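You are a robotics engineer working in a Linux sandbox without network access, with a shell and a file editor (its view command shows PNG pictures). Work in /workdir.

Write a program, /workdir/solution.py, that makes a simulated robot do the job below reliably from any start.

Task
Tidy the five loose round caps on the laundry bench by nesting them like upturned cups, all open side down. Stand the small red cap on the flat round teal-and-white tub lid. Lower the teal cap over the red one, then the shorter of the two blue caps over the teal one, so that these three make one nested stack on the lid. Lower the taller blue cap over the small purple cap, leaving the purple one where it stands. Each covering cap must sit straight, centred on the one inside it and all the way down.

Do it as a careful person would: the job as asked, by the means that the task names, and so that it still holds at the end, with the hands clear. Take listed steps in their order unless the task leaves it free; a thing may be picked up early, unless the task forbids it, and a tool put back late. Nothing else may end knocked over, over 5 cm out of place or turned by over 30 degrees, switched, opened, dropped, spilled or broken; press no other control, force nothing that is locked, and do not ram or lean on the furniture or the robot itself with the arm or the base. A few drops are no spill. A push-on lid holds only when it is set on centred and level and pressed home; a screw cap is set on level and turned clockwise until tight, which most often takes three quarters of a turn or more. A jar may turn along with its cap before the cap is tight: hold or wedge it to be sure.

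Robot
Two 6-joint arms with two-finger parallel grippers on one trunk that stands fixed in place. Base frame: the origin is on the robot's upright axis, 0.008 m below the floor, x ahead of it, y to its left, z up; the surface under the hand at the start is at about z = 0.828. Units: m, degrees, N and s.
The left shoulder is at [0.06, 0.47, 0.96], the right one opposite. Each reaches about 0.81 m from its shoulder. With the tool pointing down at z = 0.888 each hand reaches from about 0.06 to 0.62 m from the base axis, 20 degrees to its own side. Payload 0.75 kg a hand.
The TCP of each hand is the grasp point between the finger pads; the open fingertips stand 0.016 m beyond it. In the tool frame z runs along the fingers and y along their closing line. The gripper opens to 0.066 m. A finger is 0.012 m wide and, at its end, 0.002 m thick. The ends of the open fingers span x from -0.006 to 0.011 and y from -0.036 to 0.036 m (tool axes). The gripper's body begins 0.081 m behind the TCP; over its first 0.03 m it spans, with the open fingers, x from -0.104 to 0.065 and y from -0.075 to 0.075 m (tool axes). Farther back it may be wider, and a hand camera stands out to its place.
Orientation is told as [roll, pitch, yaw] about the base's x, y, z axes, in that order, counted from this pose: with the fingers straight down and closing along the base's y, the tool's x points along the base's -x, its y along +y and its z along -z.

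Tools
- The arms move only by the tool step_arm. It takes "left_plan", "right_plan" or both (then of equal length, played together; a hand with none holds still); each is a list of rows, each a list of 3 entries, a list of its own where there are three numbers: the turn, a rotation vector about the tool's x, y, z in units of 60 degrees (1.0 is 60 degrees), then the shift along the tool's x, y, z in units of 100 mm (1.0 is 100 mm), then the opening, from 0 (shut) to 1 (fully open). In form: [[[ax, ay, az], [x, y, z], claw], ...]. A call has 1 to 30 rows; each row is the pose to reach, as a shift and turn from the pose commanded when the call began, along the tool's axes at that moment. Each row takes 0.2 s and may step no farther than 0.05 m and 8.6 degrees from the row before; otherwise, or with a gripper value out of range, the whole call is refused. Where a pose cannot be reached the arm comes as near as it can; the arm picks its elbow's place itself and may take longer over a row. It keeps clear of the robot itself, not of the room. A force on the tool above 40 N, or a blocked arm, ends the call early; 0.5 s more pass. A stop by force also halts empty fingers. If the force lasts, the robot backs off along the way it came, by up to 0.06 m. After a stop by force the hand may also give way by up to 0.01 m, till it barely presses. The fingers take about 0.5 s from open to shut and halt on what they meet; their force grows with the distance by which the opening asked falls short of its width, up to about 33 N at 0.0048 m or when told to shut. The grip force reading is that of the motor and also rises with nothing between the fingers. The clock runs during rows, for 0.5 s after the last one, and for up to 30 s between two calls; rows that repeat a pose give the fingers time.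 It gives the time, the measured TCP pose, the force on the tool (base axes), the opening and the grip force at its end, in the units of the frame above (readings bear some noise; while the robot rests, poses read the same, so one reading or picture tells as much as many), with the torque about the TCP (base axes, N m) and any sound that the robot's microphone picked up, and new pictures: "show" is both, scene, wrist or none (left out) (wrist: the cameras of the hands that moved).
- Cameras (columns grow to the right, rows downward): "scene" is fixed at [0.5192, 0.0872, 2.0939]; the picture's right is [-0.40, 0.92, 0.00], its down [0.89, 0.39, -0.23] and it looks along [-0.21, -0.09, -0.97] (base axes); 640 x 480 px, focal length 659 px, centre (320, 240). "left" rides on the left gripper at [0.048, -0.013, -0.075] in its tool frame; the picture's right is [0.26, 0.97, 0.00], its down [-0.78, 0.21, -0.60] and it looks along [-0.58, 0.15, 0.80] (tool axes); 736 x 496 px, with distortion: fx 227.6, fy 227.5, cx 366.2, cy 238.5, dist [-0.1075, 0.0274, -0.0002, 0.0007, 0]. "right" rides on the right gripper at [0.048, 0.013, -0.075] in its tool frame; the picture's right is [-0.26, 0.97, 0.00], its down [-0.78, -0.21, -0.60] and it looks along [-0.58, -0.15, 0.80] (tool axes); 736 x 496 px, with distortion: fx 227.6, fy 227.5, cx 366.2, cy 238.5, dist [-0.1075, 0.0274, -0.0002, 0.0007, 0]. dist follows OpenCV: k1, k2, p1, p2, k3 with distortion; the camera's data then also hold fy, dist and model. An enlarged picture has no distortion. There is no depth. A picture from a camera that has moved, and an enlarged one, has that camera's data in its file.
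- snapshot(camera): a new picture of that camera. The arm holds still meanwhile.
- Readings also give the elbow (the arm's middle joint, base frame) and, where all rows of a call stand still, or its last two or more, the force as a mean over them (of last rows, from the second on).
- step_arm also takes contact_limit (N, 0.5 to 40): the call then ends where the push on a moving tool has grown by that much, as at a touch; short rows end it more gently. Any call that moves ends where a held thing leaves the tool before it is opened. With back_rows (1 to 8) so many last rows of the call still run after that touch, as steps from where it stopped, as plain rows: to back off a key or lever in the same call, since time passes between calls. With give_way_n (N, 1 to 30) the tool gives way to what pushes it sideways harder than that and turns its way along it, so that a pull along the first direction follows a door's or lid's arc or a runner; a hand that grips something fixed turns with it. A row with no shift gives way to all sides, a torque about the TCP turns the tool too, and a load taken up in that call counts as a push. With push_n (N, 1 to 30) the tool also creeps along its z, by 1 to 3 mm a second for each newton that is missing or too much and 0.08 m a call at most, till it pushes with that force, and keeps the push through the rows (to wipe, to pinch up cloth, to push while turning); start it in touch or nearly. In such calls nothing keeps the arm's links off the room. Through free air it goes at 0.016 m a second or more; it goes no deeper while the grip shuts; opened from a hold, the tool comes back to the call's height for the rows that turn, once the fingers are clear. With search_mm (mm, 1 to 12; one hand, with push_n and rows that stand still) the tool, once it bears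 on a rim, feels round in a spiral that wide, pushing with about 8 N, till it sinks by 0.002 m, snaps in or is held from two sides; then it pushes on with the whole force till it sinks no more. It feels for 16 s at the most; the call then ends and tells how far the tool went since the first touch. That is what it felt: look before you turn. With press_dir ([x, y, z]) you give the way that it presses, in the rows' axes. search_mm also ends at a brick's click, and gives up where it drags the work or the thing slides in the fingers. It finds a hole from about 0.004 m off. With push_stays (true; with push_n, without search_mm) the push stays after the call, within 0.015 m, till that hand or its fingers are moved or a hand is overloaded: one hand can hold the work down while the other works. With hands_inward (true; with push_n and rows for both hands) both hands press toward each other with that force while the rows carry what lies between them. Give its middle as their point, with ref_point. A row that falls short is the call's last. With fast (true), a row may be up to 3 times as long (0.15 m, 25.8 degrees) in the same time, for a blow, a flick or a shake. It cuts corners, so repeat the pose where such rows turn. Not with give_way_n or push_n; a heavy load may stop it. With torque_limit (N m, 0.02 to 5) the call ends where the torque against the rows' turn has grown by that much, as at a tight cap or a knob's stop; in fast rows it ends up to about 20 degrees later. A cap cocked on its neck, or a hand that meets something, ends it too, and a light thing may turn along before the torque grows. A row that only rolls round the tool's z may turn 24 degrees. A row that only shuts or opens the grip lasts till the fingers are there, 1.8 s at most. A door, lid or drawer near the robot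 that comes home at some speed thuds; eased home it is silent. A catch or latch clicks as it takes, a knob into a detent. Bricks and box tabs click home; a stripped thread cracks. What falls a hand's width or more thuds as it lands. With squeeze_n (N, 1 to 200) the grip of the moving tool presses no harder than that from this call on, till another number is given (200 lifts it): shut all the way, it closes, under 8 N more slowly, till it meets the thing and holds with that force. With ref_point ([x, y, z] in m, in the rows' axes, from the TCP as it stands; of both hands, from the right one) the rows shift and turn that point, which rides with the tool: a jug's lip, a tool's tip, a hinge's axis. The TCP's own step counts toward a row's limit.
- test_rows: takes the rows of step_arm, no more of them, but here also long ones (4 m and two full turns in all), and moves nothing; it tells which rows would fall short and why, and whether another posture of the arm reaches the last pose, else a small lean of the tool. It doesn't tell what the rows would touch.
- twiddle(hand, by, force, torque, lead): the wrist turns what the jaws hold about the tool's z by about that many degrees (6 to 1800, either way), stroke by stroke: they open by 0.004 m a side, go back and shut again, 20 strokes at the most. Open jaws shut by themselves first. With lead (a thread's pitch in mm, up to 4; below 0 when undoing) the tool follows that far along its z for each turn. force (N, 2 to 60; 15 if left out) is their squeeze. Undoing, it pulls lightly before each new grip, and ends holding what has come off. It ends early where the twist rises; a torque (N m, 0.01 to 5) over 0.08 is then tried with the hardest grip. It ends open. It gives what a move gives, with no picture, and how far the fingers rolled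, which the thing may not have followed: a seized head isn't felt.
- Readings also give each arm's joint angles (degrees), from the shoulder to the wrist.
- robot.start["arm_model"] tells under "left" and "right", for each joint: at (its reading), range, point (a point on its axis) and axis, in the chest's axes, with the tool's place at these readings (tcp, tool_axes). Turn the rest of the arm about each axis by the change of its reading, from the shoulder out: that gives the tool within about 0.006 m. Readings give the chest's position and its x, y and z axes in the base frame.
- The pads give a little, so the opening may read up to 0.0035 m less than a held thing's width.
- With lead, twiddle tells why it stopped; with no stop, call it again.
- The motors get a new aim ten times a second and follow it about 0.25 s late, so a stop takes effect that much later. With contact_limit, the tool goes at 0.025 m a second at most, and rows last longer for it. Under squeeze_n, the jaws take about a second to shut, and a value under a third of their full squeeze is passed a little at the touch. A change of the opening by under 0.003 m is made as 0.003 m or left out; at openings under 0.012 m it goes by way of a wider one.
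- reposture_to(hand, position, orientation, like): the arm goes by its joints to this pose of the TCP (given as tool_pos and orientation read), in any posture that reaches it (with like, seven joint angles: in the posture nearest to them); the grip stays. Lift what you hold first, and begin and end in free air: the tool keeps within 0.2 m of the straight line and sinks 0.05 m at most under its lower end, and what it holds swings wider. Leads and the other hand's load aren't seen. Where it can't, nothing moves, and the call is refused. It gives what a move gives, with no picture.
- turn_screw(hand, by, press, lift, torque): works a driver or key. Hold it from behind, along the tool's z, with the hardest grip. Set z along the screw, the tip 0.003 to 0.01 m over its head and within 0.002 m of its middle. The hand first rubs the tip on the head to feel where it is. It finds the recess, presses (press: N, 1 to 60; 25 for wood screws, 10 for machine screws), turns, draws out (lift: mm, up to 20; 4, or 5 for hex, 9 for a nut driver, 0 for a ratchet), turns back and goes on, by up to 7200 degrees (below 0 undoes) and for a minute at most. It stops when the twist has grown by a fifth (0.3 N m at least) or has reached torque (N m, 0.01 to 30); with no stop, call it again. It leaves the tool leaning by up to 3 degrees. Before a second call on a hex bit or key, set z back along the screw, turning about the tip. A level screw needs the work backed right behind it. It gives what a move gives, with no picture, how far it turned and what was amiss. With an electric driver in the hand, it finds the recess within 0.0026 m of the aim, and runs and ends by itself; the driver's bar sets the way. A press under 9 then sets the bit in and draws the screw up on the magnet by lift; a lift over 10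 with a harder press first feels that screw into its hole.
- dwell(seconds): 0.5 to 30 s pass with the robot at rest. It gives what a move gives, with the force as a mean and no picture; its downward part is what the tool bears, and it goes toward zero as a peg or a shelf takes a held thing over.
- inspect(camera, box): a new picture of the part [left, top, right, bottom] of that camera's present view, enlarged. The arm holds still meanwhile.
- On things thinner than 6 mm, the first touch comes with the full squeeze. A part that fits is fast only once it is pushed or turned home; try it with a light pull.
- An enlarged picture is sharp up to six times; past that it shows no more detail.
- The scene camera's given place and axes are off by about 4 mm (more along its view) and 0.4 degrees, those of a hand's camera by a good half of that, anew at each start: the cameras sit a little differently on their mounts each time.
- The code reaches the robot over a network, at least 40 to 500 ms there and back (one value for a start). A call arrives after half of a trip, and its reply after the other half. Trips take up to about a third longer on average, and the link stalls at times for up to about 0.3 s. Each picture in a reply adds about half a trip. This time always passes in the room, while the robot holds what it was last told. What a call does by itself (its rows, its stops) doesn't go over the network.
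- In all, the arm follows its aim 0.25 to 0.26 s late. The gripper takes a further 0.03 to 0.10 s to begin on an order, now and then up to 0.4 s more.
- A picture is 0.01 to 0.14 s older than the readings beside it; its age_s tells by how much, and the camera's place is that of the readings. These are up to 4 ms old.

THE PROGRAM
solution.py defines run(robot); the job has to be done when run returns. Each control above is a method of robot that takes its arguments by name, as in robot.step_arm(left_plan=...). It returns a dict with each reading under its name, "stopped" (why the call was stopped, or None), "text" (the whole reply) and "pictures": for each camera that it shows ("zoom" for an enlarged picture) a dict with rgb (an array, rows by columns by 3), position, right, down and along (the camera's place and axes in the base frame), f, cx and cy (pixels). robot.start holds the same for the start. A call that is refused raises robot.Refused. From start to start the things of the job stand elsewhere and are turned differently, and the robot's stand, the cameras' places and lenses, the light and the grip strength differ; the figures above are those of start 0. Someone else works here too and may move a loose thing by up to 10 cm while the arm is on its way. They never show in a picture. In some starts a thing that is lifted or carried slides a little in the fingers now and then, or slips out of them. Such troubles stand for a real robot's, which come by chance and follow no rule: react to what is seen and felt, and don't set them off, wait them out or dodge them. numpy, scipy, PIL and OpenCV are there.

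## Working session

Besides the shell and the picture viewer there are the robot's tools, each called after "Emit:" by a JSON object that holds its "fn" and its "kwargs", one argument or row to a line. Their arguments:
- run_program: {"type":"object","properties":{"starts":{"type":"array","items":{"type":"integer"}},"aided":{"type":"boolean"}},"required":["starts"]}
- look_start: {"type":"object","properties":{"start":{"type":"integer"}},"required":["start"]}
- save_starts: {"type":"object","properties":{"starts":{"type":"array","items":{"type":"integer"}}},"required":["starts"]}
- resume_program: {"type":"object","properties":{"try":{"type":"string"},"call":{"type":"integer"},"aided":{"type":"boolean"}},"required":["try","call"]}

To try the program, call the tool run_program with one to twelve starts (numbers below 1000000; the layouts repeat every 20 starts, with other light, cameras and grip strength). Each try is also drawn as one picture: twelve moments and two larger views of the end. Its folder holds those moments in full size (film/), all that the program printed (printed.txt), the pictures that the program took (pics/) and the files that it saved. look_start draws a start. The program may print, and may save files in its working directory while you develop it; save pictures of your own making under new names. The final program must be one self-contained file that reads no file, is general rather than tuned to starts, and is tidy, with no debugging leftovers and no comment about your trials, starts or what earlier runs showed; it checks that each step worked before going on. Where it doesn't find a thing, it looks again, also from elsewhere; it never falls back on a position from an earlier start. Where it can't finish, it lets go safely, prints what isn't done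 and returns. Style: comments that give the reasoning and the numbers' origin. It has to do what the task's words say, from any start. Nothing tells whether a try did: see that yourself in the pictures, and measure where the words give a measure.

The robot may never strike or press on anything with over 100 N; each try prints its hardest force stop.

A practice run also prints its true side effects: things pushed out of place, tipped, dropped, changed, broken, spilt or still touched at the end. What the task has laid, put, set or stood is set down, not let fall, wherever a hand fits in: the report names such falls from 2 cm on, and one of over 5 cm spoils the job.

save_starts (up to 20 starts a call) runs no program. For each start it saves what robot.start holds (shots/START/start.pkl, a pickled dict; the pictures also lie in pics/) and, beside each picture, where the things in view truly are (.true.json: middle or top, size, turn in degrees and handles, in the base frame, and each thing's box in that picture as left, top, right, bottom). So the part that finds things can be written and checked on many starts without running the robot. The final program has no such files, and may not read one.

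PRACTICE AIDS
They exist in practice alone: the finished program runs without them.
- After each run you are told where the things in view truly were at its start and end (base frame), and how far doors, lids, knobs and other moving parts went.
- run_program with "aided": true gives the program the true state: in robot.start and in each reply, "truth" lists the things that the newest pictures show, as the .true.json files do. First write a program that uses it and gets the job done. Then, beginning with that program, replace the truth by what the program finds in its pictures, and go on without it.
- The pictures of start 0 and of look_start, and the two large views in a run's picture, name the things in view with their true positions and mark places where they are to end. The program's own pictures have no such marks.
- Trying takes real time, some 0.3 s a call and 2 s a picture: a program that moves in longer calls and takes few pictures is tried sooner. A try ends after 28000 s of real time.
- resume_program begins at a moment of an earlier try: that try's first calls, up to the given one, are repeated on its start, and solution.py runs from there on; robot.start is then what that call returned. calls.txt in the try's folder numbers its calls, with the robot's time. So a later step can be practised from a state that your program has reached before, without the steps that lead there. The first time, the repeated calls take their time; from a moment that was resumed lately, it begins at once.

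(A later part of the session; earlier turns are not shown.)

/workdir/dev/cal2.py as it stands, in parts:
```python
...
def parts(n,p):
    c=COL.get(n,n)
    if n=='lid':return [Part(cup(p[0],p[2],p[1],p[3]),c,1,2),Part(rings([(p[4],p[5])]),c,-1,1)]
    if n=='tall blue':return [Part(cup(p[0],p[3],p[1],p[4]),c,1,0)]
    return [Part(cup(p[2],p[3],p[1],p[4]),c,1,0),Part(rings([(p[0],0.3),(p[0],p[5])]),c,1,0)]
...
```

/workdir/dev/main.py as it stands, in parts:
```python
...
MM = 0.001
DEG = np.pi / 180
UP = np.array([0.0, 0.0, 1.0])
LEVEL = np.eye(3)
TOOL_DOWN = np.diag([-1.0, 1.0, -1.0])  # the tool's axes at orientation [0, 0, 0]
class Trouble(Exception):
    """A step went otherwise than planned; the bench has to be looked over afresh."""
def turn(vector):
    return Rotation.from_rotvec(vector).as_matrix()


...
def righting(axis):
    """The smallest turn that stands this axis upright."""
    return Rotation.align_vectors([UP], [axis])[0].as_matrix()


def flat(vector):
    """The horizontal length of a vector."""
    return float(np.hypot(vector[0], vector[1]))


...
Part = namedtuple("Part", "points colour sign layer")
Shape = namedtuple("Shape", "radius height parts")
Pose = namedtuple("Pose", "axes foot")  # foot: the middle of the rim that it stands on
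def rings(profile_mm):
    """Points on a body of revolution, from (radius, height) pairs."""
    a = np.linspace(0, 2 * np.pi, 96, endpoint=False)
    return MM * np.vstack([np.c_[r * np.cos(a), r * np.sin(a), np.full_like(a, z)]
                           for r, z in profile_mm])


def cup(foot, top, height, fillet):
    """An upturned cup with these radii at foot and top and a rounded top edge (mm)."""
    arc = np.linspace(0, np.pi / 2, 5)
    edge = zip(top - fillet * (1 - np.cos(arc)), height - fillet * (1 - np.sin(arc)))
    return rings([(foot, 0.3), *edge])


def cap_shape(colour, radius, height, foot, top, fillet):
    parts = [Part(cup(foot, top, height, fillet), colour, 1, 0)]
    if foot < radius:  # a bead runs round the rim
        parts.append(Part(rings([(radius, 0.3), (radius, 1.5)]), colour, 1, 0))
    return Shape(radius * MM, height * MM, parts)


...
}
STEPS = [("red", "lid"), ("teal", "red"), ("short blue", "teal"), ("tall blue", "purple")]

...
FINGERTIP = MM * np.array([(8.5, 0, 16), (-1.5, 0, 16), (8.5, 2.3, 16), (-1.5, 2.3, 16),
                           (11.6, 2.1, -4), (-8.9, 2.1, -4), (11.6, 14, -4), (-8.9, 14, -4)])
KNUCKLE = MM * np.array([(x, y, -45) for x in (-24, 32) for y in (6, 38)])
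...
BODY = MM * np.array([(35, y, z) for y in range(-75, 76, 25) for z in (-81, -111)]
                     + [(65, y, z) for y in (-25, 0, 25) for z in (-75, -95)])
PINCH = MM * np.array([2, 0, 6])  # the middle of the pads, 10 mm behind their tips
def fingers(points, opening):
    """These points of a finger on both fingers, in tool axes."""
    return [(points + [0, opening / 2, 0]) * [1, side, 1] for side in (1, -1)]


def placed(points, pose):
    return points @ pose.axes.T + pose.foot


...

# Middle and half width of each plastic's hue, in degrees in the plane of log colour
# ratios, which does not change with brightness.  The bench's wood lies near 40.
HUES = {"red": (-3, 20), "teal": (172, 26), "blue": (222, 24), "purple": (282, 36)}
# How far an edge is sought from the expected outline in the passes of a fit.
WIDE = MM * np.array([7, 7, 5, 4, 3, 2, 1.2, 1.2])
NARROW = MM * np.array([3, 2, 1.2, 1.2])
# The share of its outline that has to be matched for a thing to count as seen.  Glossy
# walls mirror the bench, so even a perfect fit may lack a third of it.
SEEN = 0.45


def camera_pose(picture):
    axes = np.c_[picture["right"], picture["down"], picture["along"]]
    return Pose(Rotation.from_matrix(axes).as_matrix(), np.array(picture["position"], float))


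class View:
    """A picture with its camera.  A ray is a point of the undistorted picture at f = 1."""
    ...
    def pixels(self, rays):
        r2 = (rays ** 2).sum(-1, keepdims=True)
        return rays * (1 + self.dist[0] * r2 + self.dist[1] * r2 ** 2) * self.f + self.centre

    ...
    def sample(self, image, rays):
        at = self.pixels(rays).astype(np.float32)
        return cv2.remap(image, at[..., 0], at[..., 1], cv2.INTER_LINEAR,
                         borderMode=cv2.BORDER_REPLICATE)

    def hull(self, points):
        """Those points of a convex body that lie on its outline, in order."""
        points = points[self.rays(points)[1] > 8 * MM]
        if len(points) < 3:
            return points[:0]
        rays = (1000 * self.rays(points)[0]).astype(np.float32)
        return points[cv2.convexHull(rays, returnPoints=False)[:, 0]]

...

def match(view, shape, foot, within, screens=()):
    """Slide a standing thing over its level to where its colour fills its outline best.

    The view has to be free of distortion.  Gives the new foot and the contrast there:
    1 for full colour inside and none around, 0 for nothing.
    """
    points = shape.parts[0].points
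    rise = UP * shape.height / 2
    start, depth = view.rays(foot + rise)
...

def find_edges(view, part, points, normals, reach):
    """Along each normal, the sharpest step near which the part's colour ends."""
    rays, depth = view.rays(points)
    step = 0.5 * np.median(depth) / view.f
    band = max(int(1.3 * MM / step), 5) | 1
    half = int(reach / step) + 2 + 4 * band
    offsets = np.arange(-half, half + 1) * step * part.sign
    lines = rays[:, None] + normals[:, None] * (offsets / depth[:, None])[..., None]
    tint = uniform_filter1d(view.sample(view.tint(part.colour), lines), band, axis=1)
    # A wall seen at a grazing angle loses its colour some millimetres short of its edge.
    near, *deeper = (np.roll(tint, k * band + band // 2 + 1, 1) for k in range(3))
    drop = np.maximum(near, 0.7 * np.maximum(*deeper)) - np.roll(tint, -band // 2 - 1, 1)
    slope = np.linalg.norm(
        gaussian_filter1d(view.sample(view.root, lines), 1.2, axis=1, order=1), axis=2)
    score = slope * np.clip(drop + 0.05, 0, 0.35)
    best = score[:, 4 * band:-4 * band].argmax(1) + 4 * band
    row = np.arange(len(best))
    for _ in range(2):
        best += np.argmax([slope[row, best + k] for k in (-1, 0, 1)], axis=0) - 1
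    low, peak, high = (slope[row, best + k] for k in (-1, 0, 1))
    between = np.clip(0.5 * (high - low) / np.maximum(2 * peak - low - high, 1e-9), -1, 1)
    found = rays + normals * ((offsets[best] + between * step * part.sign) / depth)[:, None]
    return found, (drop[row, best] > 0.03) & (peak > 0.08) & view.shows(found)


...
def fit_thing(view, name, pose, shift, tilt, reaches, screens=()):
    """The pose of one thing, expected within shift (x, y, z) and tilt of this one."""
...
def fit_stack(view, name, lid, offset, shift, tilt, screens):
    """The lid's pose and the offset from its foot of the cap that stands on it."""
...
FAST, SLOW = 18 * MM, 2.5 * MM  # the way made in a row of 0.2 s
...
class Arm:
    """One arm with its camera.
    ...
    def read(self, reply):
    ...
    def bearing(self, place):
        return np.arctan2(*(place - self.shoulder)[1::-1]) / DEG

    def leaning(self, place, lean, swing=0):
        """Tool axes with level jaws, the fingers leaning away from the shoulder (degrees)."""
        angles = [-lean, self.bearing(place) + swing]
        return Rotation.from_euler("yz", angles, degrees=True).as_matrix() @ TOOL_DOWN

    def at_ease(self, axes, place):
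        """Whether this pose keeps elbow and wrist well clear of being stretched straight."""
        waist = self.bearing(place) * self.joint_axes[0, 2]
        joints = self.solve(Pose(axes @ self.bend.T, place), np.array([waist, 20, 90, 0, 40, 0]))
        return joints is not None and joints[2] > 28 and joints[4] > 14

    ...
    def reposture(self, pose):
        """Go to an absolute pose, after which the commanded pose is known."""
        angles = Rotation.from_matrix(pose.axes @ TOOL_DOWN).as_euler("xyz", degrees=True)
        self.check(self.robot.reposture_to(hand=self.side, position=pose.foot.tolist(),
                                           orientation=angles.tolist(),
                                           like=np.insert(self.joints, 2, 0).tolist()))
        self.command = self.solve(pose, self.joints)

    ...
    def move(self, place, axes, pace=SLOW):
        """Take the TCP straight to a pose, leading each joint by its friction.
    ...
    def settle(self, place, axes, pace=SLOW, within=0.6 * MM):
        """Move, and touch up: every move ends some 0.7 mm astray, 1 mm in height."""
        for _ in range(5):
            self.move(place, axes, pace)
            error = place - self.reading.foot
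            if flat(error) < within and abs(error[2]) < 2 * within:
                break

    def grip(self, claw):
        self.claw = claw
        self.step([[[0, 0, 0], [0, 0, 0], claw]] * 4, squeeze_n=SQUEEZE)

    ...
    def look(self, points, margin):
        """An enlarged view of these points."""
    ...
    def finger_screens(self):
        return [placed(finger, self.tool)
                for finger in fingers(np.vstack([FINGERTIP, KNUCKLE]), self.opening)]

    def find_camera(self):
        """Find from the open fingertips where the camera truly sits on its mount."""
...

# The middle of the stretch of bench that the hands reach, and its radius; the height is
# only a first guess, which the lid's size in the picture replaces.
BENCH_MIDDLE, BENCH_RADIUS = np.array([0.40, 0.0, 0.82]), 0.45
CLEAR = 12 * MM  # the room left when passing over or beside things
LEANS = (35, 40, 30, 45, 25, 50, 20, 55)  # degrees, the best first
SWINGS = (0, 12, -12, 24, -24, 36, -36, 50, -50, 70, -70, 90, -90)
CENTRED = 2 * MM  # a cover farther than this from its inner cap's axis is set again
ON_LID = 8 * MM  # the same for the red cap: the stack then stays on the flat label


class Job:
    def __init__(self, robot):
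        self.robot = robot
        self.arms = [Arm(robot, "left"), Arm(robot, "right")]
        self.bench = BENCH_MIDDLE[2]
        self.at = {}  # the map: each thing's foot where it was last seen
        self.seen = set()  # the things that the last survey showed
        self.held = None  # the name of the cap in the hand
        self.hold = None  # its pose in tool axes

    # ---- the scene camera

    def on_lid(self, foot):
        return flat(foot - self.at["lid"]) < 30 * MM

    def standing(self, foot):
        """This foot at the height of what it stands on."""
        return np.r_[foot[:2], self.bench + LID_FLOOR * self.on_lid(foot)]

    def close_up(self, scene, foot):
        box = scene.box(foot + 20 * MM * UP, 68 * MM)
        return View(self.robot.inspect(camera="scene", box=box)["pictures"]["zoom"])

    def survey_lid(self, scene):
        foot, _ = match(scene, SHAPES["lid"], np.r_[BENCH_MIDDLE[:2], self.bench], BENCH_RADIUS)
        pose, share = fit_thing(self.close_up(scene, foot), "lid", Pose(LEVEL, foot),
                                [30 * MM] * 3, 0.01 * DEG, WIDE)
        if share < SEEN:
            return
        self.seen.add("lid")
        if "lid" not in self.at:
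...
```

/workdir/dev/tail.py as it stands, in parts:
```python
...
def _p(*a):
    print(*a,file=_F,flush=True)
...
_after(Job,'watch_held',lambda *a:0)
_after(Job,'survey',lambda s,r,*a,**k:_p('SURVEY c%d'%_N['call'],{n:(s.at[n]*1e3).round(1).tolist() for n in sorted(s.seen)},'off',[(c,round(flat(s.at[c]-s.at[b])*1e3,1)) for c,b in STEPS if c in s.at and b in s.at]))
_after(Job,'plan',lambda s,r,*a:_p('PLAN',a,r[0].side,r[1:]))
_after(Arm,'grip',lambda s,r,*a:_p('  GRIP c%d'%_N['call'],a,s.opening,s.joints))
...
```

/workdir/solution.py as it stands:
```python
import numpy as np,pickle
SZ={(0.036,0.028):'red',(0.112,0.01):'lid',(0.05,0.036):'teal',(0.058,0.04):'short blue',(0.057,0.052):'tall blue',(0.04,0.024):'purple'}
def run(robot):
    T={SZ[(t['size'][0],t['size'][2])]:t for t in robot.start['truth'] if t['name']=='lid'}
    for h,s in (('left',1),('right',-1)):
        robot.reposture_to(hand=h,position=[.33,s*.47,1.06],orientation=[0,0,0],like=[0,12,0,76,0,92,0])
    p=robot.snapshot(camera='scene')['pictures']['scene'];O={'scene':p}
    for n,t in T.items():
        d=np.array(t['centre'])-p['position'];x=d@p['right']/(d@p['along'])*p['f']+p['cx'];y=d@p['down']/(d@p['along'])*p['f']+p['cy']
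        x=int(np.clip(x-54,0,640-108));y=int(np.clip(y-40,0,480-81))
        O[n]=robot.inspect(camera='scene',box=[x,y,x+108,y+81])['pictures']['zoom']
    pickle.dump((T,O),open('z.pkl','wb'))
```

View /workdir/pics/a.png

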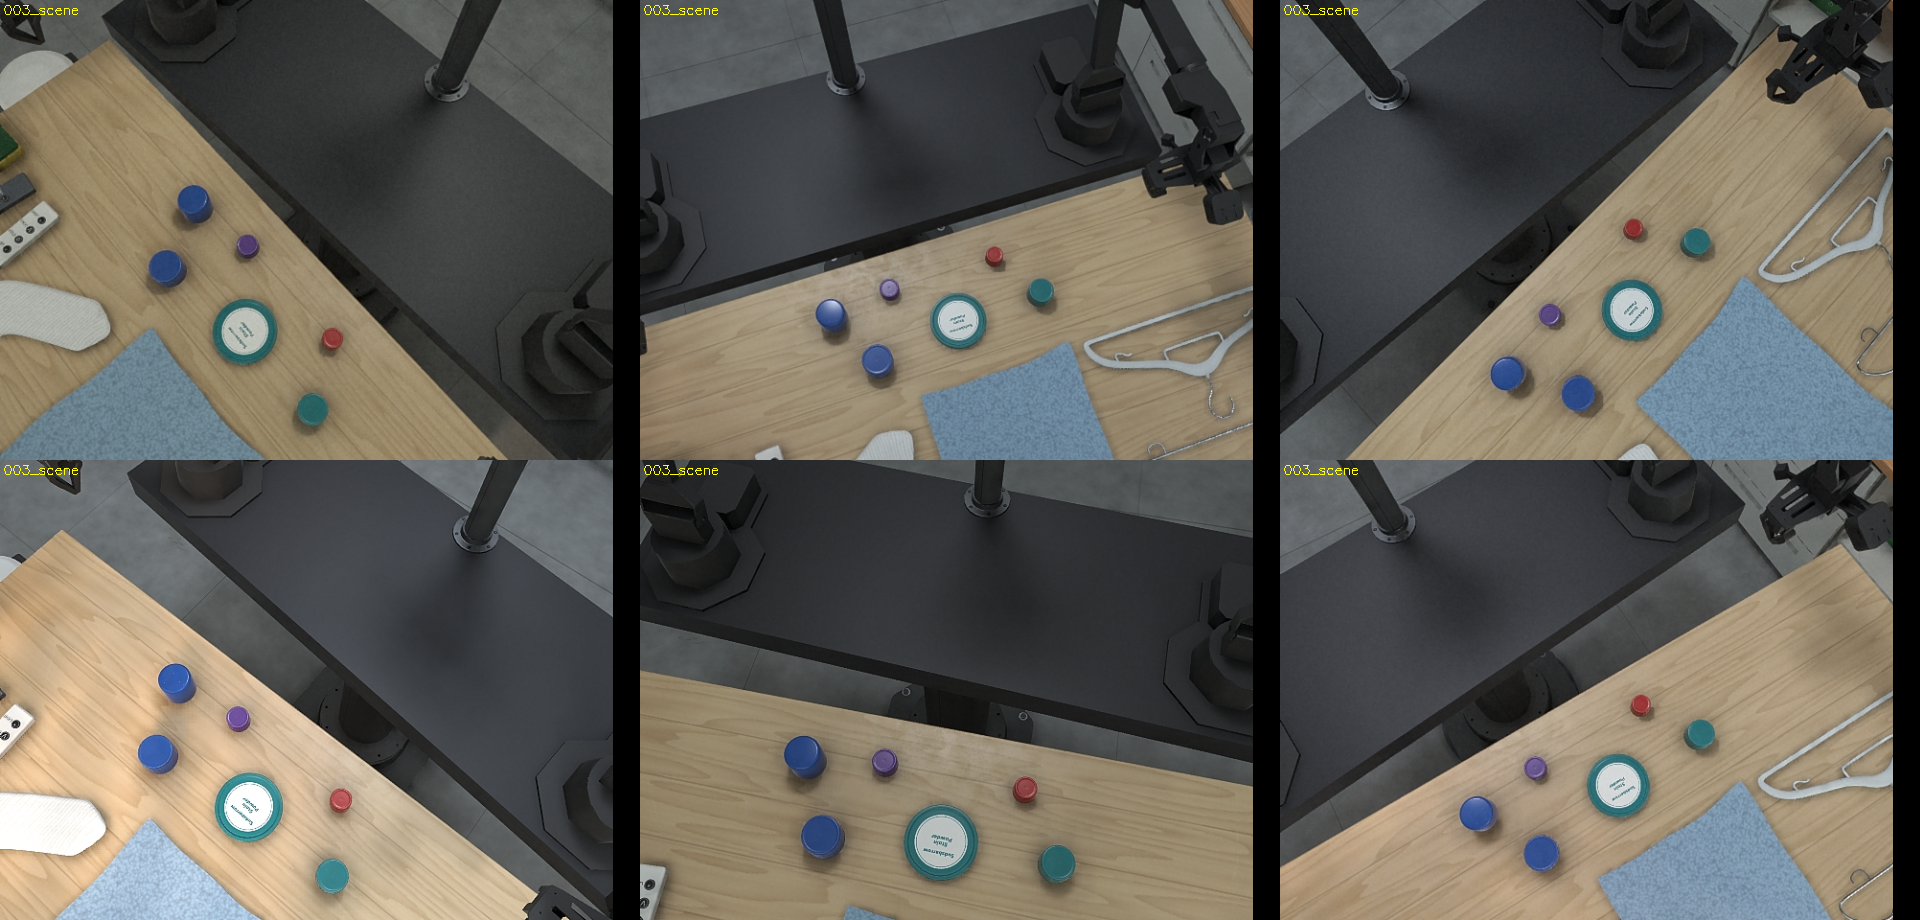

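```bash
cd /workdir && cp dev/main.py dev/main_v1.py && python - <<'E'
s=open('dev/main.py').read()
def between(a,b,new):
    global s
    i=s.index(a);j=s.index(b,i) if b else len(s);s=s[:i]+new+s[j:]
between('def cap_shape(','STEPS = [','''def cap_shape(colour, foot, top, height, fillet):
    return Shape(foot * MM, height * MM, [Part(cup(foot, top, height, fillet), colour, 1, 0)])


# Sizes in mm, as measured in enlarged views from above and from the side.  The lid's
# second part is its white label.
SHAPES = {
    "lid": Shape(55 * MM, 9.6 * MM, [Part(cup(54.7, 55, 9.6, 1.9), "teal", 1, 2),
                                     Part(rings([(39.6, 8.15)]), "teal", -1, 1)]),
    "red": cap_shape("red", 17.5, 17.4, 28, 1.7),
    "teal": cap_shape("teal", 24.5, 24.4, 36, 1.7),
    "purple": cap_shape("purple", 19.5, 19.4, 24, 1.7),
    "short blue": cap_shape("blue", 28.5, 28.4, 40, 1.7),
    "tall blue": cap_shape("blue", 28, 27.3, 52, 3.8),
}
''')
between('# Middle and half width of each','# How far an edge','''# Middle and half width of each hue, in degrees in the plane of log colour ratios, which
# does not change with brightness.
HUES = {"red": (-3, 20), "teal": (172, 26), "blue": (222, 24), "purple": (282, 38),
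        "wood": (42, 20)}
''')
between('# The share of its outline','def camera_pose','''# The share of its outline that has to be matched for a thing to count as seen.  Glossy
# walls mirror the bench, so even a perfect fit may lack nearly half of it.
SEEN = 0.42


''')
between('def match(','def find_edges','''def match(view, shape, foot, within, screens=(), taken=()):
    """Slide a standing thing over its level to where its colour fills its outline best.

    The view has to be free of distortion.  Screens are bodies that may hide part of the
    thing; taken are feet to keep away from.  Gives the new foot and the contrast there:
    1 for full colour inside and none around, 0 for no difference.
    """
    points = shape.parts[0].points
    rise = UP * shape.height / 2
    start, depth = view.rays(foot + rise)
    scale = min(1.0, depth[0] / view.f / MM)  # 1 mm a pixel is fine enough here

    def polygon(body):
        return np.int32(np.round(view.pixels(view.rays(view.hull(body))[0]) * scale))

    tint = cv2.resize(view.tint(shape.parts[0].colour), None, fx=scale, fy=scale,
                      interpolation=cv2.INTER_AREA)
    for screen in screens:
        if len(view.hull(screen)):
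            cv2.fillPoly(tint, [polygon(screen)], 0.3)
    for _ in range(3):
        if not all(len(view.hull(part.points + foot)) for part in shape.parts):
            return foot, 0.0
        corners = np.clip(polygon(points + foot), -50, np.array(tint.shape[::-1]) + 50)
        origin = corners.min(0) - 5
        w, h = corners.max(0) - origin + 6
        # The wall counts half as much as the top, as it may only mirror the bench.
        areas = [(points, 0.5), (points[points[:, 2] > rise[2]], 1)]
        body = np.zeros((h, w), np.float32)
        for area, weight in areas + [(part.points, 0) for part in shape.parts[1:]]:
            cv2.fillPoly(body, [np.int32(polygon(area + foot) - origin)], weight)
        around = cv2.dilate(body, np.ones((9, 9))) * (body == 0)
        template = body / max(body.sum(), 1) - around / max(around.sum(), 1)
        padded = cv2.copyMakeBorder(tint, h, h, w, w, cv2.BORDER_CONSTANT, value=0.3 * bool(screens))
        score = cv2.matchTemplate(padded, template, cv2.TM_CCORR)
        shifts = np.dstack(np.indices(score.shape)[::-1]) - (w, h) - origin
        rays = view.rays(foot + rise)[0] + shifts / scale / view.f
        score[np.linalg.norm(rays - start, axis=2) * depth > within] = 0
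        for other in taken:
            apart = np.linalg.norm(rays - view.rays(other + rise)[0], axis=2) * depth
            score[apart < 1.5 * shape.radius] = 0
        best = np.unravel_index(score.argmax(), score.shape)
        ray = view.axes @ np.r_[rays[best], 1]
        if score[best] <= 0 or ray[2] > -0.1:
            return foot, 0.0
        foot = view.position + ray * (foot + rise - view.position)[2] / ray[2] - rise
    return foot, score[best]


''')
between('# The middle of the stretch of bench',None,'''# The middle of the stretch of bench that the hands reach, and its radius; the height is
# only a first guess, which the lid's size in the picture replaces.
BENCH_MIDDLE, BENCH_RADIUS = np.array([0.40, 0.0, 0.82]), 0.45
CLEAR = 11 * MM  # the room left when passing over or beside things
LEANS = (35, 40, 30, 45, 25, 50, 20, 55)  # degrees, the best first
SWINGS = (0, 12, -12, 24, -24, 36, -36, 50, -50, 70, -70, 90, -90)
WALL = 2 * MM  # the thickness of a cap's wall
CENTRED = 2.1 * MM  # a cover farther than this from its inner cap's axis is set again
ON_LID = 8 * MM  # the same for the red cap: the stack then stays on the flat label
ROUNDS = 16  # four moves do the job; the rest is for putting mishaps right


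class Job:
    def __init__(self, robot):
        self.robot = robot
        self.arms = [Arm(robot, "left"), Arm(robot, "right")]
        self.bench = BENCH_MIDDLE[2]
        self.scene = None  # the last view of the whole bench
        self.at = {}  # the map: each thing's foot where it was last seen
        self.seen = set()  # the things that are in sight
        self.held = None  # the name of the cap in the hand
        self.hold = None  # its pose in tool axes

    # ---- the scene camera

    def on_lid(self, foot):
        return flat(foot - self.at["lid"]) < SHAPES["lid"].radius

    def standing(self, foot):
        """This foot at the height of what it stands on."""
        return np.r_[foot[:2], self.bench + SHAPES["lid"].height * self.on_lid(foot)]

    def candidates(self, name, count):
        """Likely feet of a thing, the likeliest first, each with an enlarged view."""
        taken = []
        for _ in range(count):
            foot, contrast = match(self.scene, SHAPES[name], np.r_[BENCH_MIDDLE[:2], self.bench],
                                   BENCH_RADIUS, taken=taken)
            if contrast < 0.1:  # a top that glares white still has more, from its edge
                return
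            taken.append(foot)
            box = self.scene.box(foot + 20 * MM * UP, 68 * MM)
            yield foot, View(self.robot.inspect(camera="scene", box=box)["pictures"]["zoom"])

    def survey_lid(self):
        for foot, view in self.candidates("lid", 3):
            pose, share = fit_thing(view, "lid", Pose(LEVEL, foot), [30 * MM] * 3, 0.01 * DEG, WIDE)
            if share > SEEN:
                break
        else:
            raise Trouble("the lid is not in sight")
        if "lid" not in self.at:
            self.bench = pose.foot[2]
            self.at["lid"] = pose.foot
        # Keep one bench height, so that surveys compare; what stands on the lid goes with it.
        sight = pose.foot - self.scene.position
        moved = pose.foot + sight * (self.bench - pose.foot[2]) / sight[2] - self.at["lid"]
        for name in [name for name, foot in self.at.items() if self.on_lid(foot)]:
            self.at[name] = self.at[name] + moved

    def survey_caps(self, names):
        """Find the caps of one colour; the two blue ones are told apart by their outlines."""
        fits = []
        for spot, (foot, view) in enumerate(self.candidates(names[0], len(names) + 1)):
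            for name in names:
                start, _ = match(view, SHAPES[name], self.standing(foot), 15 * MM)
                pose, share = fit_thing(view, name, Pose(LEVEL, start),
                                        [10 * MM, 10 * MM, 0.01 * MM], 0.01 * DEG, NARROW)
                if share > SEEN:
                    fits.append((share, spot, name, pose.foot))
            if len({f[1] for f in fits}) == len(names):
                break
        while fits:
            _, spot, name, foot = max(fits, key=lambda f: f[0])
            fits = [f for f in fits if f[1] != spot and f[2] != name]
            self.at[name] = foot
            self.seen.add(name)

    def survey(self):
        self.scene = View(self.robot.snapshot(camera="scene")["pictures"]["scene"])
        self.survey_lid()
        before, seen_before = dict(self.at), self.seen
        self.seen = {"lid"}
        for colour in ("red", "teal", "purple", "blue"):
            names = [name for name in SHAPES if colour in name and name != self.held]
            if names:
                self.survey_caps(names)
        for cap, base in reversed(STEPS):
            if base in self.seen or not {cap, base} <= set(before):
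                continue
            off = self.at[base] - self.at[cap]
            play = SHAPES[cap].radius - WALL - SHAPES[base].radius
            if base not in seen_before and flat(before[base] - before[cap]) < play + MM:
                self.at[base] = before[base] + self.at[cap] - before[cap]  # it goes along
            elif play < flat(off) < SHAPES[cap].radius:
                self.at[base] = self.at[cap] + off * play / flat(off)  # its cover pushed it

    def undone(self):
        """The steps that the map shows to be open, in their order."""
        def done(cap, base):
            if cap not in self.at or base not in self.at:
                return False
            off = flat(self.at[cap] - self.at[base])
            return off < ON_LID if base == "lid" else off < CENTRED and base not in self.seen

        return [step for step in STEPS if not done(*step)]

    # ---- planning

    @staticmethod
    def grip_height(cap):
        """The pads take a cap just under its rounded top edge, the tips clear of the bench."""
        return SHAPES[cap].height * 0.7 - MM

    def near(self, foot):
        """The things that stand at this foot, one inside or upon the other."""
        return [name for name, at in self.at.items() if flat(at - foot) < 15 * MM]

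    def room(self, points, but):
        """The least distance from these points of the map to the things on the bench."""
        gaps = [np.inf]
        for name in set(self.at) - set(but):
            offsets = points - self.at[name]
            aside = np.hypot(offsets[:, 0], offsets[:, 1]) - SHAPES[name].radius
            gaps.append(np.maximum(aside, offsets[:, 2] - SHAPES[name].height).min())
        return min(gaps)

    def best_swing(self, arm, cap, foot, lean):
        """The room that the open hand has at this foot, and the least swing that gives it."""
        hand = np.vstack([BODY, *fingers(np.vstack([FINGERTIP, KNUCKLE]), 0.066)])
        best = (-np.inf, None)
        for swing in SWINGS:
            axes = arm.leaning(foot, lean, swing)
            place = foot + UP * self.grip_height(cap) - axes @ PINCH
            room = self.room(placed(hand, Pose(axes, place)), self.near(foot) + ["lid", cap])
            if min(room, CLEAR) > best[0] and all(
                    arm.at_ease(axes, place + arm.shift + UP * rise) for rise in (0, 60 * MM)):
                best = (min(room, CLEAR), swing)
        return best

    def plan(self, cap, goal):
        """The arm and lean that suit both ends of the way: the cap keeps its lean in the hand."""
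        best, most = None, 2 * MM
        for arm in sorted(self.arms, key=lambda a: flat(self.at[cap] - a.shoulder)):
            for lean in LEANS:
                room = min(self.best_swing(arm, cap, end, lean)[0] for end in (self.at[cap], goal))
                if room >= CLEAR:
                    return arm, lean
                if room > most:
                    best, most = (arm, lean), room
        return best

    def free_spots(self, cap, goal):
        """Places on bare wood with room for a hand round the cap, nearest the goal first."""
        grid = np.mgrid[-10:11, -10:11].reshape(2, -1).T * 20 * MM
        patch = rings([(radius, 0) for radius in (15, 30, 45)])
        for step in sorted(grid, key=flat):
            foot = np.r_[goal[:2] + step, self.bench]
            wood = self.scene.sample(self.scene.tint("wood"), self.scene.rays(patch + foot)[0][None])
            if (wood > 0).mean() > 0.95 and self.room(patch + foot, [cap]) > 0:
                yield foot

    # ---- the hand camera

    def held_pose(self, arm):
        return Pose(arm.tool.axes @ self.hold.axes, placed(self.hold.foot, arm.tool))

    def note_hold(self, arm, pose):
        self.hold = Pose(arm.tool.axes.T @ pose.axes, (pose.foot - arm.tool.foot) @ arm.tool.axes)

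    def watch_held(self, arm, view):
        """Measure anew how the cap sits in the fingers, as it may have slid."""
        pose, share = max((fit_thing(view, self.held, self.held_pose(arm), [5 * MM] * 3,
                                     5 * DEG, reaches) for reaches in (NARROW, WIDE)),
                          key=lambda result: result[1])
        if share < SEEN:
            raise Trouble(f"the {self.held} cap is not seen between the fingers")
        self.note_hold(arm, pose)

    def watch(self, arm, name, fresh=False):
        """Look at a standing thing, and at the held cap; gives the thing's foot as read.

        fresh: the hand has come some way, so the thing has to be sought first.  Otherwise
        it is tracked, and the last estimate stands for as much as is hidden of it.
        """
        below = "lid" if self.on_lid(self.at[name]) else name
        offset = self.at[name] - self.at[below]
        expected = self.at[below] + arm.shift
        bodies = [SHAPES[n].parts[0].points + self.at[n] + arm.shift for n in {name, below}]
        if self.held:
            bodies.append(placed(SHAPES[self.held].parts[0].points, self.held_pose(arm)))
        view = arm.look(np.vstack(bodies), (25 if fresh else 8) * MM)
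        screens = arm.finger_screens()
        if self.held:
            self.watch_held(arm, view)
            screens.append(placed(SHAPES[self.held].parts[0].points, self.held_pose(arm)))
        if fresh:
            # Before an arm's first look, the bench's height is known to 15 mm or so.
            feet = [match(view, SHAPES[below], expected + UP * rise * MM, 35 * MM, screens)[0]
                    for rise in ((0,) if arm.has_looked else (-12, 0, 12, 24))] + [expected]
            shift = np.array([20, 20, 2 if arm.has_looked else 20]) * MM
            tilt = (1 if arm.has_looked else 4) * DEG
        else:
            feet, shift, tilt = [expected], np.array([1, 1, 0.5]) * MM, 0.2 * DEG
        upon = [SHAPES[name].parts[0].points + offset] * (name != below)
        pose, share = max((fit_thing(view, below, Pose(LEVEL, foot), shift, tilt,
                                     WIDE if fresh else NARROW, screens + [b + foot for b in upon])
                           for foot in feet), key=lambda result: result[1])
        if upon and share > SEEN:
            pose, offset, share = fit_stack(view, name, pose, offset, shift, tilt, screens)
        if share < SEEN:
            if self.held and not upon and not fresh and (
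                    self.held_pose(arm).foot - expected)[2] < 0.7 * SHAPES[name].height:
                return expected  # it has gone out of sight inside its cover
            raise Trouble(f"the {name} one is not where it was")
        self.at[name] = self.at[below] + offset
        self.seen.add(name)
        # What stands on the bench is upright: the tilt that was seen is the hand's own.
        upright, tool = righting(pose.axes[:, 2]), arm.tool
        arm.bend = arm.reading.axes.T @ upright @ tool.axes
        arm.shift = tool.foot + upright @ (pose.foot - tool.foot) - self.at[below]
        arm.has_looked = True
        for other in self.arms:  # most of the shift is the scene camera's, and so is shared
            if not other.has_looked:
                other.shift = arm.shift
        return self.at[name] + arm.shift

    # ---- handling

    def pick(self, arm, cap, lean):
        """Come down round the cap, correcting at each stop: the widest leaves 4 mm a side."""
        swing = self.best_swing(arm, cap, self.at[cap], lean)[1]
        foot = self.at[cap] + arm.shift

        def aim(rise):
            axes = arm.leaning(foot, lean, swing)
            return foot + UP * (self.grip_height(cap) + rise) - axes @ PINCH, axes

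        arm.move(*aim(120 * MM - self.grip_height(cap)), FAST)
        arm.settle(*aim(65 * MM), FAST / 2, within=3 * MM)
        foot = self.watch(arm, cap, fresh=True)
        arm.settle(*aim(40 * MM), within=1.5 * MM)
        foot = self.watch(arm, cap, fresh=True)
        for rise in (30, 12, 0):
            arm.settle(*aim(rise * MM), within=MM)
            foot = self.watch(arm, cap)
        if np.linalg.norm(aim(0)[0] - arm.tool.foot) > 2.5 * MM:
            arm.settle(*aim(0))
        arm.grip(0.0)
        if not self.grips(arm, cap):
            raise Trouble(f"the fingers did not shut on the {cap} cap")
        self.held = cap
        self.note_hold(arm, Pose(LEVEL, foot))

    @staticmethod
    def grips(arm, cap):
        """Whether the fingers are shut on this cap; the pads give by up to 3.5 mm."""
        return arm.claw == 0 and -6 * MM < arm.opening - 2 * SHAPES[cap].radius < 4 * MM

    def aim_held(self, arm, foot, swing):
        """The tool's place and axes that stand the held cap upright with its rim at foot."""
        axes = righting(self.held_pose(arm).axes[:, 2]) @ arm.tool.axes
        heading = np.arctan2(-axes[0, 1], axes[1, 1])
        axes = turn(UP * ((arm.bearing(foot) + swing) * DEG - heading)) @ axes
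        return foot - axes @ self.hold.foot, axes

    def carry(self, arm, goal, swing):
        """Lift the held cap no higher than the things on its way ask for, and take it there."""
        load = np.vstack([BODY, *fingers(np.vstack([FINGERTIP, KNUCKLE]), arm.opening),
                          placed(SHAPES[self.held].parts[0].points[:96:4], self.hold),
                          self.hold.foot])
        start = arm.tool
        place, axes = self.aim_held(arm, goal + arm.shift, swing)
        above = np.r_[start.foot[:2], place[2]]
        ends = placed(load, Pose(start.axes, above)), placed(load, Pose(axes, place))
        swept = np.vstack(np.linspace(*ends, 20)) - arm.shift
        rise = 0.0
        while self.room(swept + UP * rise, [self.held]) < CLEAR - 2 * MM:
            rise += 2 * MM
        if above[2] + rise > start.foot[2] + 2 * MM:
            arm.settle(above + UP * rise, start.axes, 2 * SLOW, within=1.5 * MM)
        arm.settle(place + UP * rise, axes, FAST / 2, within=1.5 * MM)

    def lower(self, arm, base, swing):
        """Lower the held cap round its base in stages, centring it anew after each."""
        floor, top = (SHAPES[base].height, 0.0) if base == "lid" else (0.0, SHAPES[base].height)
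        seat = self.at[base] + arm.shift + UP * floor
        goal = np.inf
        for _ in range(16):
            error = self.held_pose(arm).foot - seat
            height, centred = error[2], flat(error) < 0.9 * MM
            if goal < 0 and height < 1.5 * MM and flat(error) < 1.5 * MM:
                return
            stuck = height > max(goal, 0) + 4 * MM and height > top / 2
            if stuck or height > top + 7 * MM or (height > top + MM and not centred):
                goal = top + 4 * MM  # line up just over the opening
            elif height > 5.5 * MM or not centred:
                goal = max(height - 11 * MM, 3.5 * MM)
            else:
                goal = -MM  # the arm is soft: this presses with about a newton
            if goal > 0:
                arm.settle(*self.aim_held(arm, seat + UP * goal, swing))
            else:
                arm.move(*self.aim_held(arm, seat + UP * goal, swing), SLOW / 2)
            seat = self.watch(arm, base) + UP * floor
        raise Trouble(f"the {self.held} cap does not go down")

    def place(self, arm, base, lean):
        swing = self.best_swing(arm, self.held, self.at[base], lean)[1]
        if swing is None:
            raise Trouble(f"the {base} one is out of reach")
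        # Travel low and rise only beside the base.
        back = (self.held_pose(arm).foot - arm.shift - self.at[base]) * [1, 1, 0]
        short = SHAPES[self.held].radius + SHAPES[base].radius + CLEAR
        if flat(back) > short:
            self.carry(arm, self.at[base] + back * short / flat(back) + UP * CLEAR, swing)
        self.carry(arm, self.at[base] + UP * (SHAPES[base].height + CLEAR), swing)
        self.watch(arm, base, fresh=True)
        self.lower(arm, base, swing)
        self.let_go(arm)

    def set_aside(self, arm, lean, spots):
        """Stand the held cap on the first of these spots that the hand can get at."""
        for foot in spots:
            room, swing = self.best_swing(arm, self.held, foot, lean)
            if room > 2 * MM:
                self.carry(arm, foot + UP * CLEAR, swing)
                # Bare wood gives the camera no height; the map's is good to 3 mm.
                arm.move(*self.aim_held(arm, foot + arm.shift - UP * 3 * MM, swing))
                self.at[self.held] = foot
                self.let_go(arm)
                return
        raise Trouble(f"there is no free spot for the {self.held} cap")

    def let_go(self, arm):
        self.held = None
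        arm.grip(1.0)

    def withdraw(self, arm):
        """Open the hand, raise it straight off whatever it stands round, and park it."""
        if arm.claw < 1:
            self.let_go(arm)
        if arm.command is None:
            up = UP @ arm.reading.axes
            arm.step([[[0, 0, 0], (up * 0.05 * k).tolist(), 1.0] for k in range(1, 25)])
            arm.reposture(arm.reading)
        if flat(arm.reading.foot - arm.home) < 30 * MM:
            return
        free = self.bench + arm.shift[2] + 110 * MM
        for rise, pace in ((30 * MM, SLOW), (np.inf, FAST / 2)):
            rise = min(rise, free - arm.reading.foot[2])
            if rise > 0:
                arm.move(arm.reading.foot + UP * rise, arm.tool.axes, pace)
        arm.move(arm.home, TOOL_DOWN, FAST)

    def advance(self):
        """Make the one move that the first open step calls for."""
        cap, base = self.undone()[0]
        if cap not in self.at or base not in self.at:
            raise Trouble(f"the {cap} cap or its place is not in sight")
        plan = self.plan(cap, self.at[base]) if cap in self.seen else None
        if plan:
            arm, lean = plan
            self.pick(arm, cap, lean)
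            try:
                self.place(arm, base, lean)
            except Trouble:
                if arm.command is not None and self.grips(arm, cap):
                    self.scene = View(self.robot.snapshot(camera="scene")["pictures"]["scene"])
                    self.set_aside(arm, lean, self.free_spots(cap, self.at[cap]))
                raise
            return
        # The cap is covered, or no one hand spans its way: clear it, or bring it nearer.
        outer = set(self.near(self.at[cap])) & self.seen - {"lid"}
        if not outer:
            raise Trouble(f"the {cap} cap is not in sight")
        cap = outer.pop()
        for foot in self.free_spots(cap, self.at[base]):
            plan = self.plan(cap, foot)
            if plan:
                self.pick(plan[0], cap, plan[1])
                self.set_aside(*plan, [foot])
                return
        raise Trouble(f"no hand can get at the {cap} cap")

    def work(self):
        for arm in self.arms:
            arm.reposture(Pose(TOOL_DOWN, arm.home))
        for arm in self.arms:
            arm.find_camera()
        for rounds_left in reversed(range(ROUNDS)):
            try:
                for arm in self.arms:
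                    self.withdraw(arm)
                self.survey()
                if not self.undone() or not rounds_left:
                    return
                self.advance()
            except (Trouble, self.robot.Refused) as trouble:
                print("Looking again:", trouble)


def run(robot):
    job = Job(robot)
    job.work()
    for cap, base in job.undone():
        print(f"Not done: the {cap} cap is not seated on the {base} one.")
''')
open('dev/main.py','w').write(s)
t=open('dev/tail.py').read()
t=t.replace("_p('PLAN',a,r[0].side,r[1:])","_p('PLAN',a[0],r and (r[0].side,r[1]))")
t=t.replace("{n:(s.at[n]*1e3).round(1).tolist() for n in sorted(s.seen)}","' '.join('%s%s'%(n[:2],(s.at[n]*1e3).round(1).tolist()) for n in sorted(s.seen))")
open('dev/tail.py','w').write(t)
E
cat > dev/t_scene.py <<'E'
import sys;sys.path.insert(0,'dev')
from rp import *
for s in range(3,9):
    T,O=pickle.load(open(f'runs/007_start{s}/z.pkl','rb'));sc=View(O['scene']);b=T['lid']['foot_top_z'][0];o=[]
    for n in SHAPES:
        tk=[];r=[]
        for k in range(3 if 'blue' in n else 2):
            f,c=match(sc,SHAPES[n],np.r_[.4,0,b],.45,taken=tk);tk.append(f);r.append('%.2f/%.0f'%(c,flat(f-T[n]['centre'])*1e3))
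        v=View(O[n]);f,c=match(v,SHAPES[n],np.r_[T[n]['centre'][:2],b],.03)
        if n=='lid':p,q=fit_thing(v,n,Pose(LEVEL,f),[.03]*3,1e-4,WIDE);r.append('dz%.0f'%((p.foot[2]-b)*1e3));b=p.foot[2]
        else:p,q=fit_thing(v,n,Pose(LEVEL,f),[.01,.01,1e-5],1e-4,NARROW)
        o.append(n[:3]+' '+' '.join(r)+' q%.2f d%.1f'%(q,flat(p.foot-f)*1e3))
    print(s,' | '.join(o))
E
python dev/t_scene.py
```

```text
3 lid 0.79/14 0.09/102 dz0 q0.88 d0.4 | red 0.83/14 0.01/215 q0.59 d0.8 | tea 0.82/15 0.20/156 q0.80 d0.1 | pur 0.49/14 0.00/115 q0.71 d0.6 | sho 0.82/14 0.82/129 0.05/336 q0.85 d0.3 | tal 0.81/127 0.81/13 0.05/409 q0.71 d1.3
4 lid 0.68/9 0.08/92 dz-13 q0.72 d2.7 | red 0.83/11 0.02/38 q0.79 d0.6 | tea 0.76/9 0.20/143 q0.67 d0.6 | pur 0.23/10 0.00/111 q0.68 d0.4 | sho 0.79/10 0.65/137 0.19/340 q0.68 d0.2 | tal 0.81/117 0.65/10 0.20/437 q0.80 d0.4
5 lid 0.76/11 0.08/89 dz-8 q0.94 d0.8 | red 0.87/10 0.00/226 q0.66 d0.8 | tea 0.79/11 0.21/212 q0.77 d0.9 | pur 0.51/9 0.00/109 q0.68 d1.0 | sho 0.88/10 0.83/129 0.16/334 q0.82 d0.2 | tal 0.91/124 0.85/10 0.16/433 q0.67 d1.3
6 lid 0.82/9 0.09/91 dz-4 q0.92 d0.8 | red 0.88/9 0.02/18 q0.84 d0.5 | tea 0.84/10 0.21/151 q0.87 d0.8 | pur 0.61/9 0.00/133 q0.85 d0.7 | sho 0.85/9 0.86/123 0.08/255 q0.83 d0.5 | tal 0.84/133 0.84/7 0.08/369 q0.71 d0.7
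7 lid 0.81/5 0.08/86 dz-1 q0.85 d0.5 | red 0.87/6 0.03/26 q0.86 d0.9 | tea 0.82/6 0.22/203 q0.84 d0.8 | pur 0.39/6 0.00/28 q0.88 d0.8 | sho 0.85/6 0.86/123 0.06/137 q0.92 d0.8 | tal 0.86/131 0.85/5 0.06/258 q0.79 d0.3
8 lid 0.78/7 0.08/84 dz-4 q0.85 d0.9 | red 0.88/7 0.00/225 q0.80 d0.5 | tea 0.79/8 0.20/159 q0.84 d0.6 | pur 0.41/8 0.00/122 q0.63 d0.4 | sho 0.86/7 0.81/125 0.14/341 q0.92 d0.9 | tal 0.89/128 0.83/9 0.13/437 q0.74 d1.4
```

```bash
cd /workdir && cat dev/main.py dev/tail.py > solution.py
```

```text
(no output)
```

Emit:
{"fn": "run_program", "kwargs": {
  "starts": [3,6],
  "aided": true
}}

```text
start 3: the program ran to its end; ended at 1253 s after 725 calls; force stops 0; side effects: none; picture: runs/008_start3/film.png
truly, at the start (base frame, m): lid middle [0.308, 0.188, 0.825], turned -93.0 degrees; lid middle [0.402, 0.073, 0.816], turned -93.0 degrees; lid middle [0.41, 0.243, 0.829], turned -93.0 degrees; lid middle [0.425, -0.098, 0.831], turned -93.0 degrees; lid middle [0.312, -0.153, 0.837], turned -93.0 degrees; lid middle [0.298, -0.032, 0.823], turned -93.0 degrees; rack light button middle [0.528, -0.328, 0.827], slid to -0.0 (shut 0.0, open 0.002)
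truly, at the end (base frame, m): lid middle [0.404, 0.072, 0.835], turned -105.0 degrees; lid middle [0.402, 0.072, 0.816], turned -93.0 degrees; lid middle [0.403, 0.072, 0.839], turned -133.0 degrees; lid middle [0.404, 0.071, 0.841], turned -96.0 degrees; lid middle [0.359, -0.03, 0.837], turned -11.0 degrees; lid middle [0.302, -0.034, 0.823], turned -92.0 degrees; sponge middle [0.501, -0.517, 0.828]; fan swing button middle [0.55, -0.41, 0.827], slid to -0.0 (shut 0.0, open 0.002); rack light button middle [0.528, -0.328, 0.827], slid to -0.0 (shut 0.0, open 0.002); fan remote middle [0.565, -0.42, 0.819], turned -98.0 degrees; fan speed button middle [0.575, -0.413, 0.827], slid to -0.0 (shut 0.0, open 0.002); rack down button middle [0.553, -0.327, 0.827], slid to -0.0 (shut 0.0, open 0.002); plastic hanger middle [0.644, 0.478, 0.814], turned -93.0 degrees; fan remote power button middle [0.6, -0.416, 0.827], slid to -0.0 (shut 0.0, open 0.002); drying rack remote middle [0.569, -0.335, 0.819], turned -89.0 degrees; rack stop button middle [0.578, -0.327, 0.827], slid to -0.0 (shut 0.0, open 0.002)
truly, parts that move: rack light button slides from 0 (shut) to 2 (open) mm: -0 at the start, -0 to -0 on the way, -0 at the end; fan swing button slides from 0 (shut) to 2 (open) mm: -0 at the start, -0 to -0 on the way, -0 at the end; rack down button slides from 0 (shut) to 2 (open) mm: -0 at the start, -0 to -0 on the way, -0 at the end; rack stop button slides from 0 (shut) to 2 (open) mm: -0 at the start, -0 to -0 on the way, -0 at the end; rack up button slides from 0 (shut) to 2 (open) mm: -0 at the start, -0 to -0 on the way, -0 at the end; fan speed button slides from 0 (shut) to 2 (open) mm: -0 at the start, -0 to -0 on the way, -0 at the end; fan remote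 power button slides from 0 (shut) to 2 (open) mm: -0 at the start, -0 to -0 on the way, -0 at the end; peg jaw turns from 0 (shut) to 16 (open) degrees: -0 at the start, -0 to -0 on the way, -0 at the end
Looking again: the tall blue cap is not seen between the fingers
Looking again: the tall blue cap does not go down
Looking again: the tall blue cap is not seen between the fingers
Looking again: the tall blue one is not where it was
Looking again: the tall blue one is not where it was
Looking again: the tall blue one is not where it was
Looking again: the tall blue one is not where it was
Not done: the tall blue cap is not seated on the purple one.
["off [('red', 1.3), ('teal', 0.5), ('short blue', 0.4), ('tall blue', 56.4)]"] plans 15 zooms 244 cpu 34

start 6: the program ran to its end; ended at 348 s after 206 calls; force stops 0; side effects: none; picture: runs/008_start6/film.png
truly, at the start (base frame, m): lid middle [0.354, 0.167, 0.836], turned -84.0 degrees; lid middle [0.464, 0.068, 0.827], turned -84.0 degrees; lid middle [0.447, 0.237, 0.84], turned -84.0 degrees; lid middle [0.511, -0.098, 0.842], turned -84.0 degrees; lid middle [0.408, -0.169, 0.848], turned -84.0 degrees; lid middle [0.376, -0.051, 0.834], turned -84.0 degrees; rack light button middle [0.647, -0.31, 0.838], slid to -0.0 (shut 0.0, open 0.002); rack down button middle [0.672, -0.306, 0.838], slid to -0.0 (shut 0.0, open 0.002)
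truly, at the end (base frame, m): lid middle [0.464, 0.067, 0.846], turned -104.0 degrees; lid middle [0.465, 0.067, 0.827], turned -84.0 degrees; lid middle [0.464, 0.067, 0.85], turned -122.0 degrees; lid middle [0.464, 0.068, 0.852], turned -103.0 degrees; lid middle [0.375, -0.051, 0.848], turned -60.0 degrees; lid middle [0.376, -0.051, 0.834], turned -84.0 degrees; plastic hanger middle [0.644, 0.503, 0.825], turned -84.0 degrees; sponge middle [0.648, -0.501, 0.839]; rack light button middle [0.647, -0.31, 0.838], slid to -0.0 (shut 0.0, open 0.002); rack down button middle [0.672, -0.306, 0.838], slid to -0.0 (shut 0.0, open 0.002); fan remote middle [0.697, -0.396, 0.83], turned -89.0 degrees
truly, parts that move: rack light button slides from 0 (shut) to 2 (open) mm: -0 at the start, -0 to -0 on the way, -0 at the end; rack down button slides from 0 (shut) to 2 (open) mm: -0 at the start, -0 to -0 on the way, -0 at the end; fan swing button slides from 0 (shut) to 2 (open) mm: -0 at the start, -0 to -0 on the way, -0 at the end; fan speed button slides from 0 (shut) to 2 (open) mm: -0 at the start, -0 to -0 on the way, -0 at the end; rack stop button slides from 0 (shut) to 2 (open) mm: -0 at the start, -0 to -0 on the way, -0 at the end; rack up button slides from 0 (shut) to 2 (open) mm: -0 at the start, -0 to -0 on the way, -0 at the end
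["off [('red', 1.0), ('teal', 0.4), ('short blue', 1.0), ('tall blue', 0.8)]"] plans 4 zooms 74 cpu 11
```

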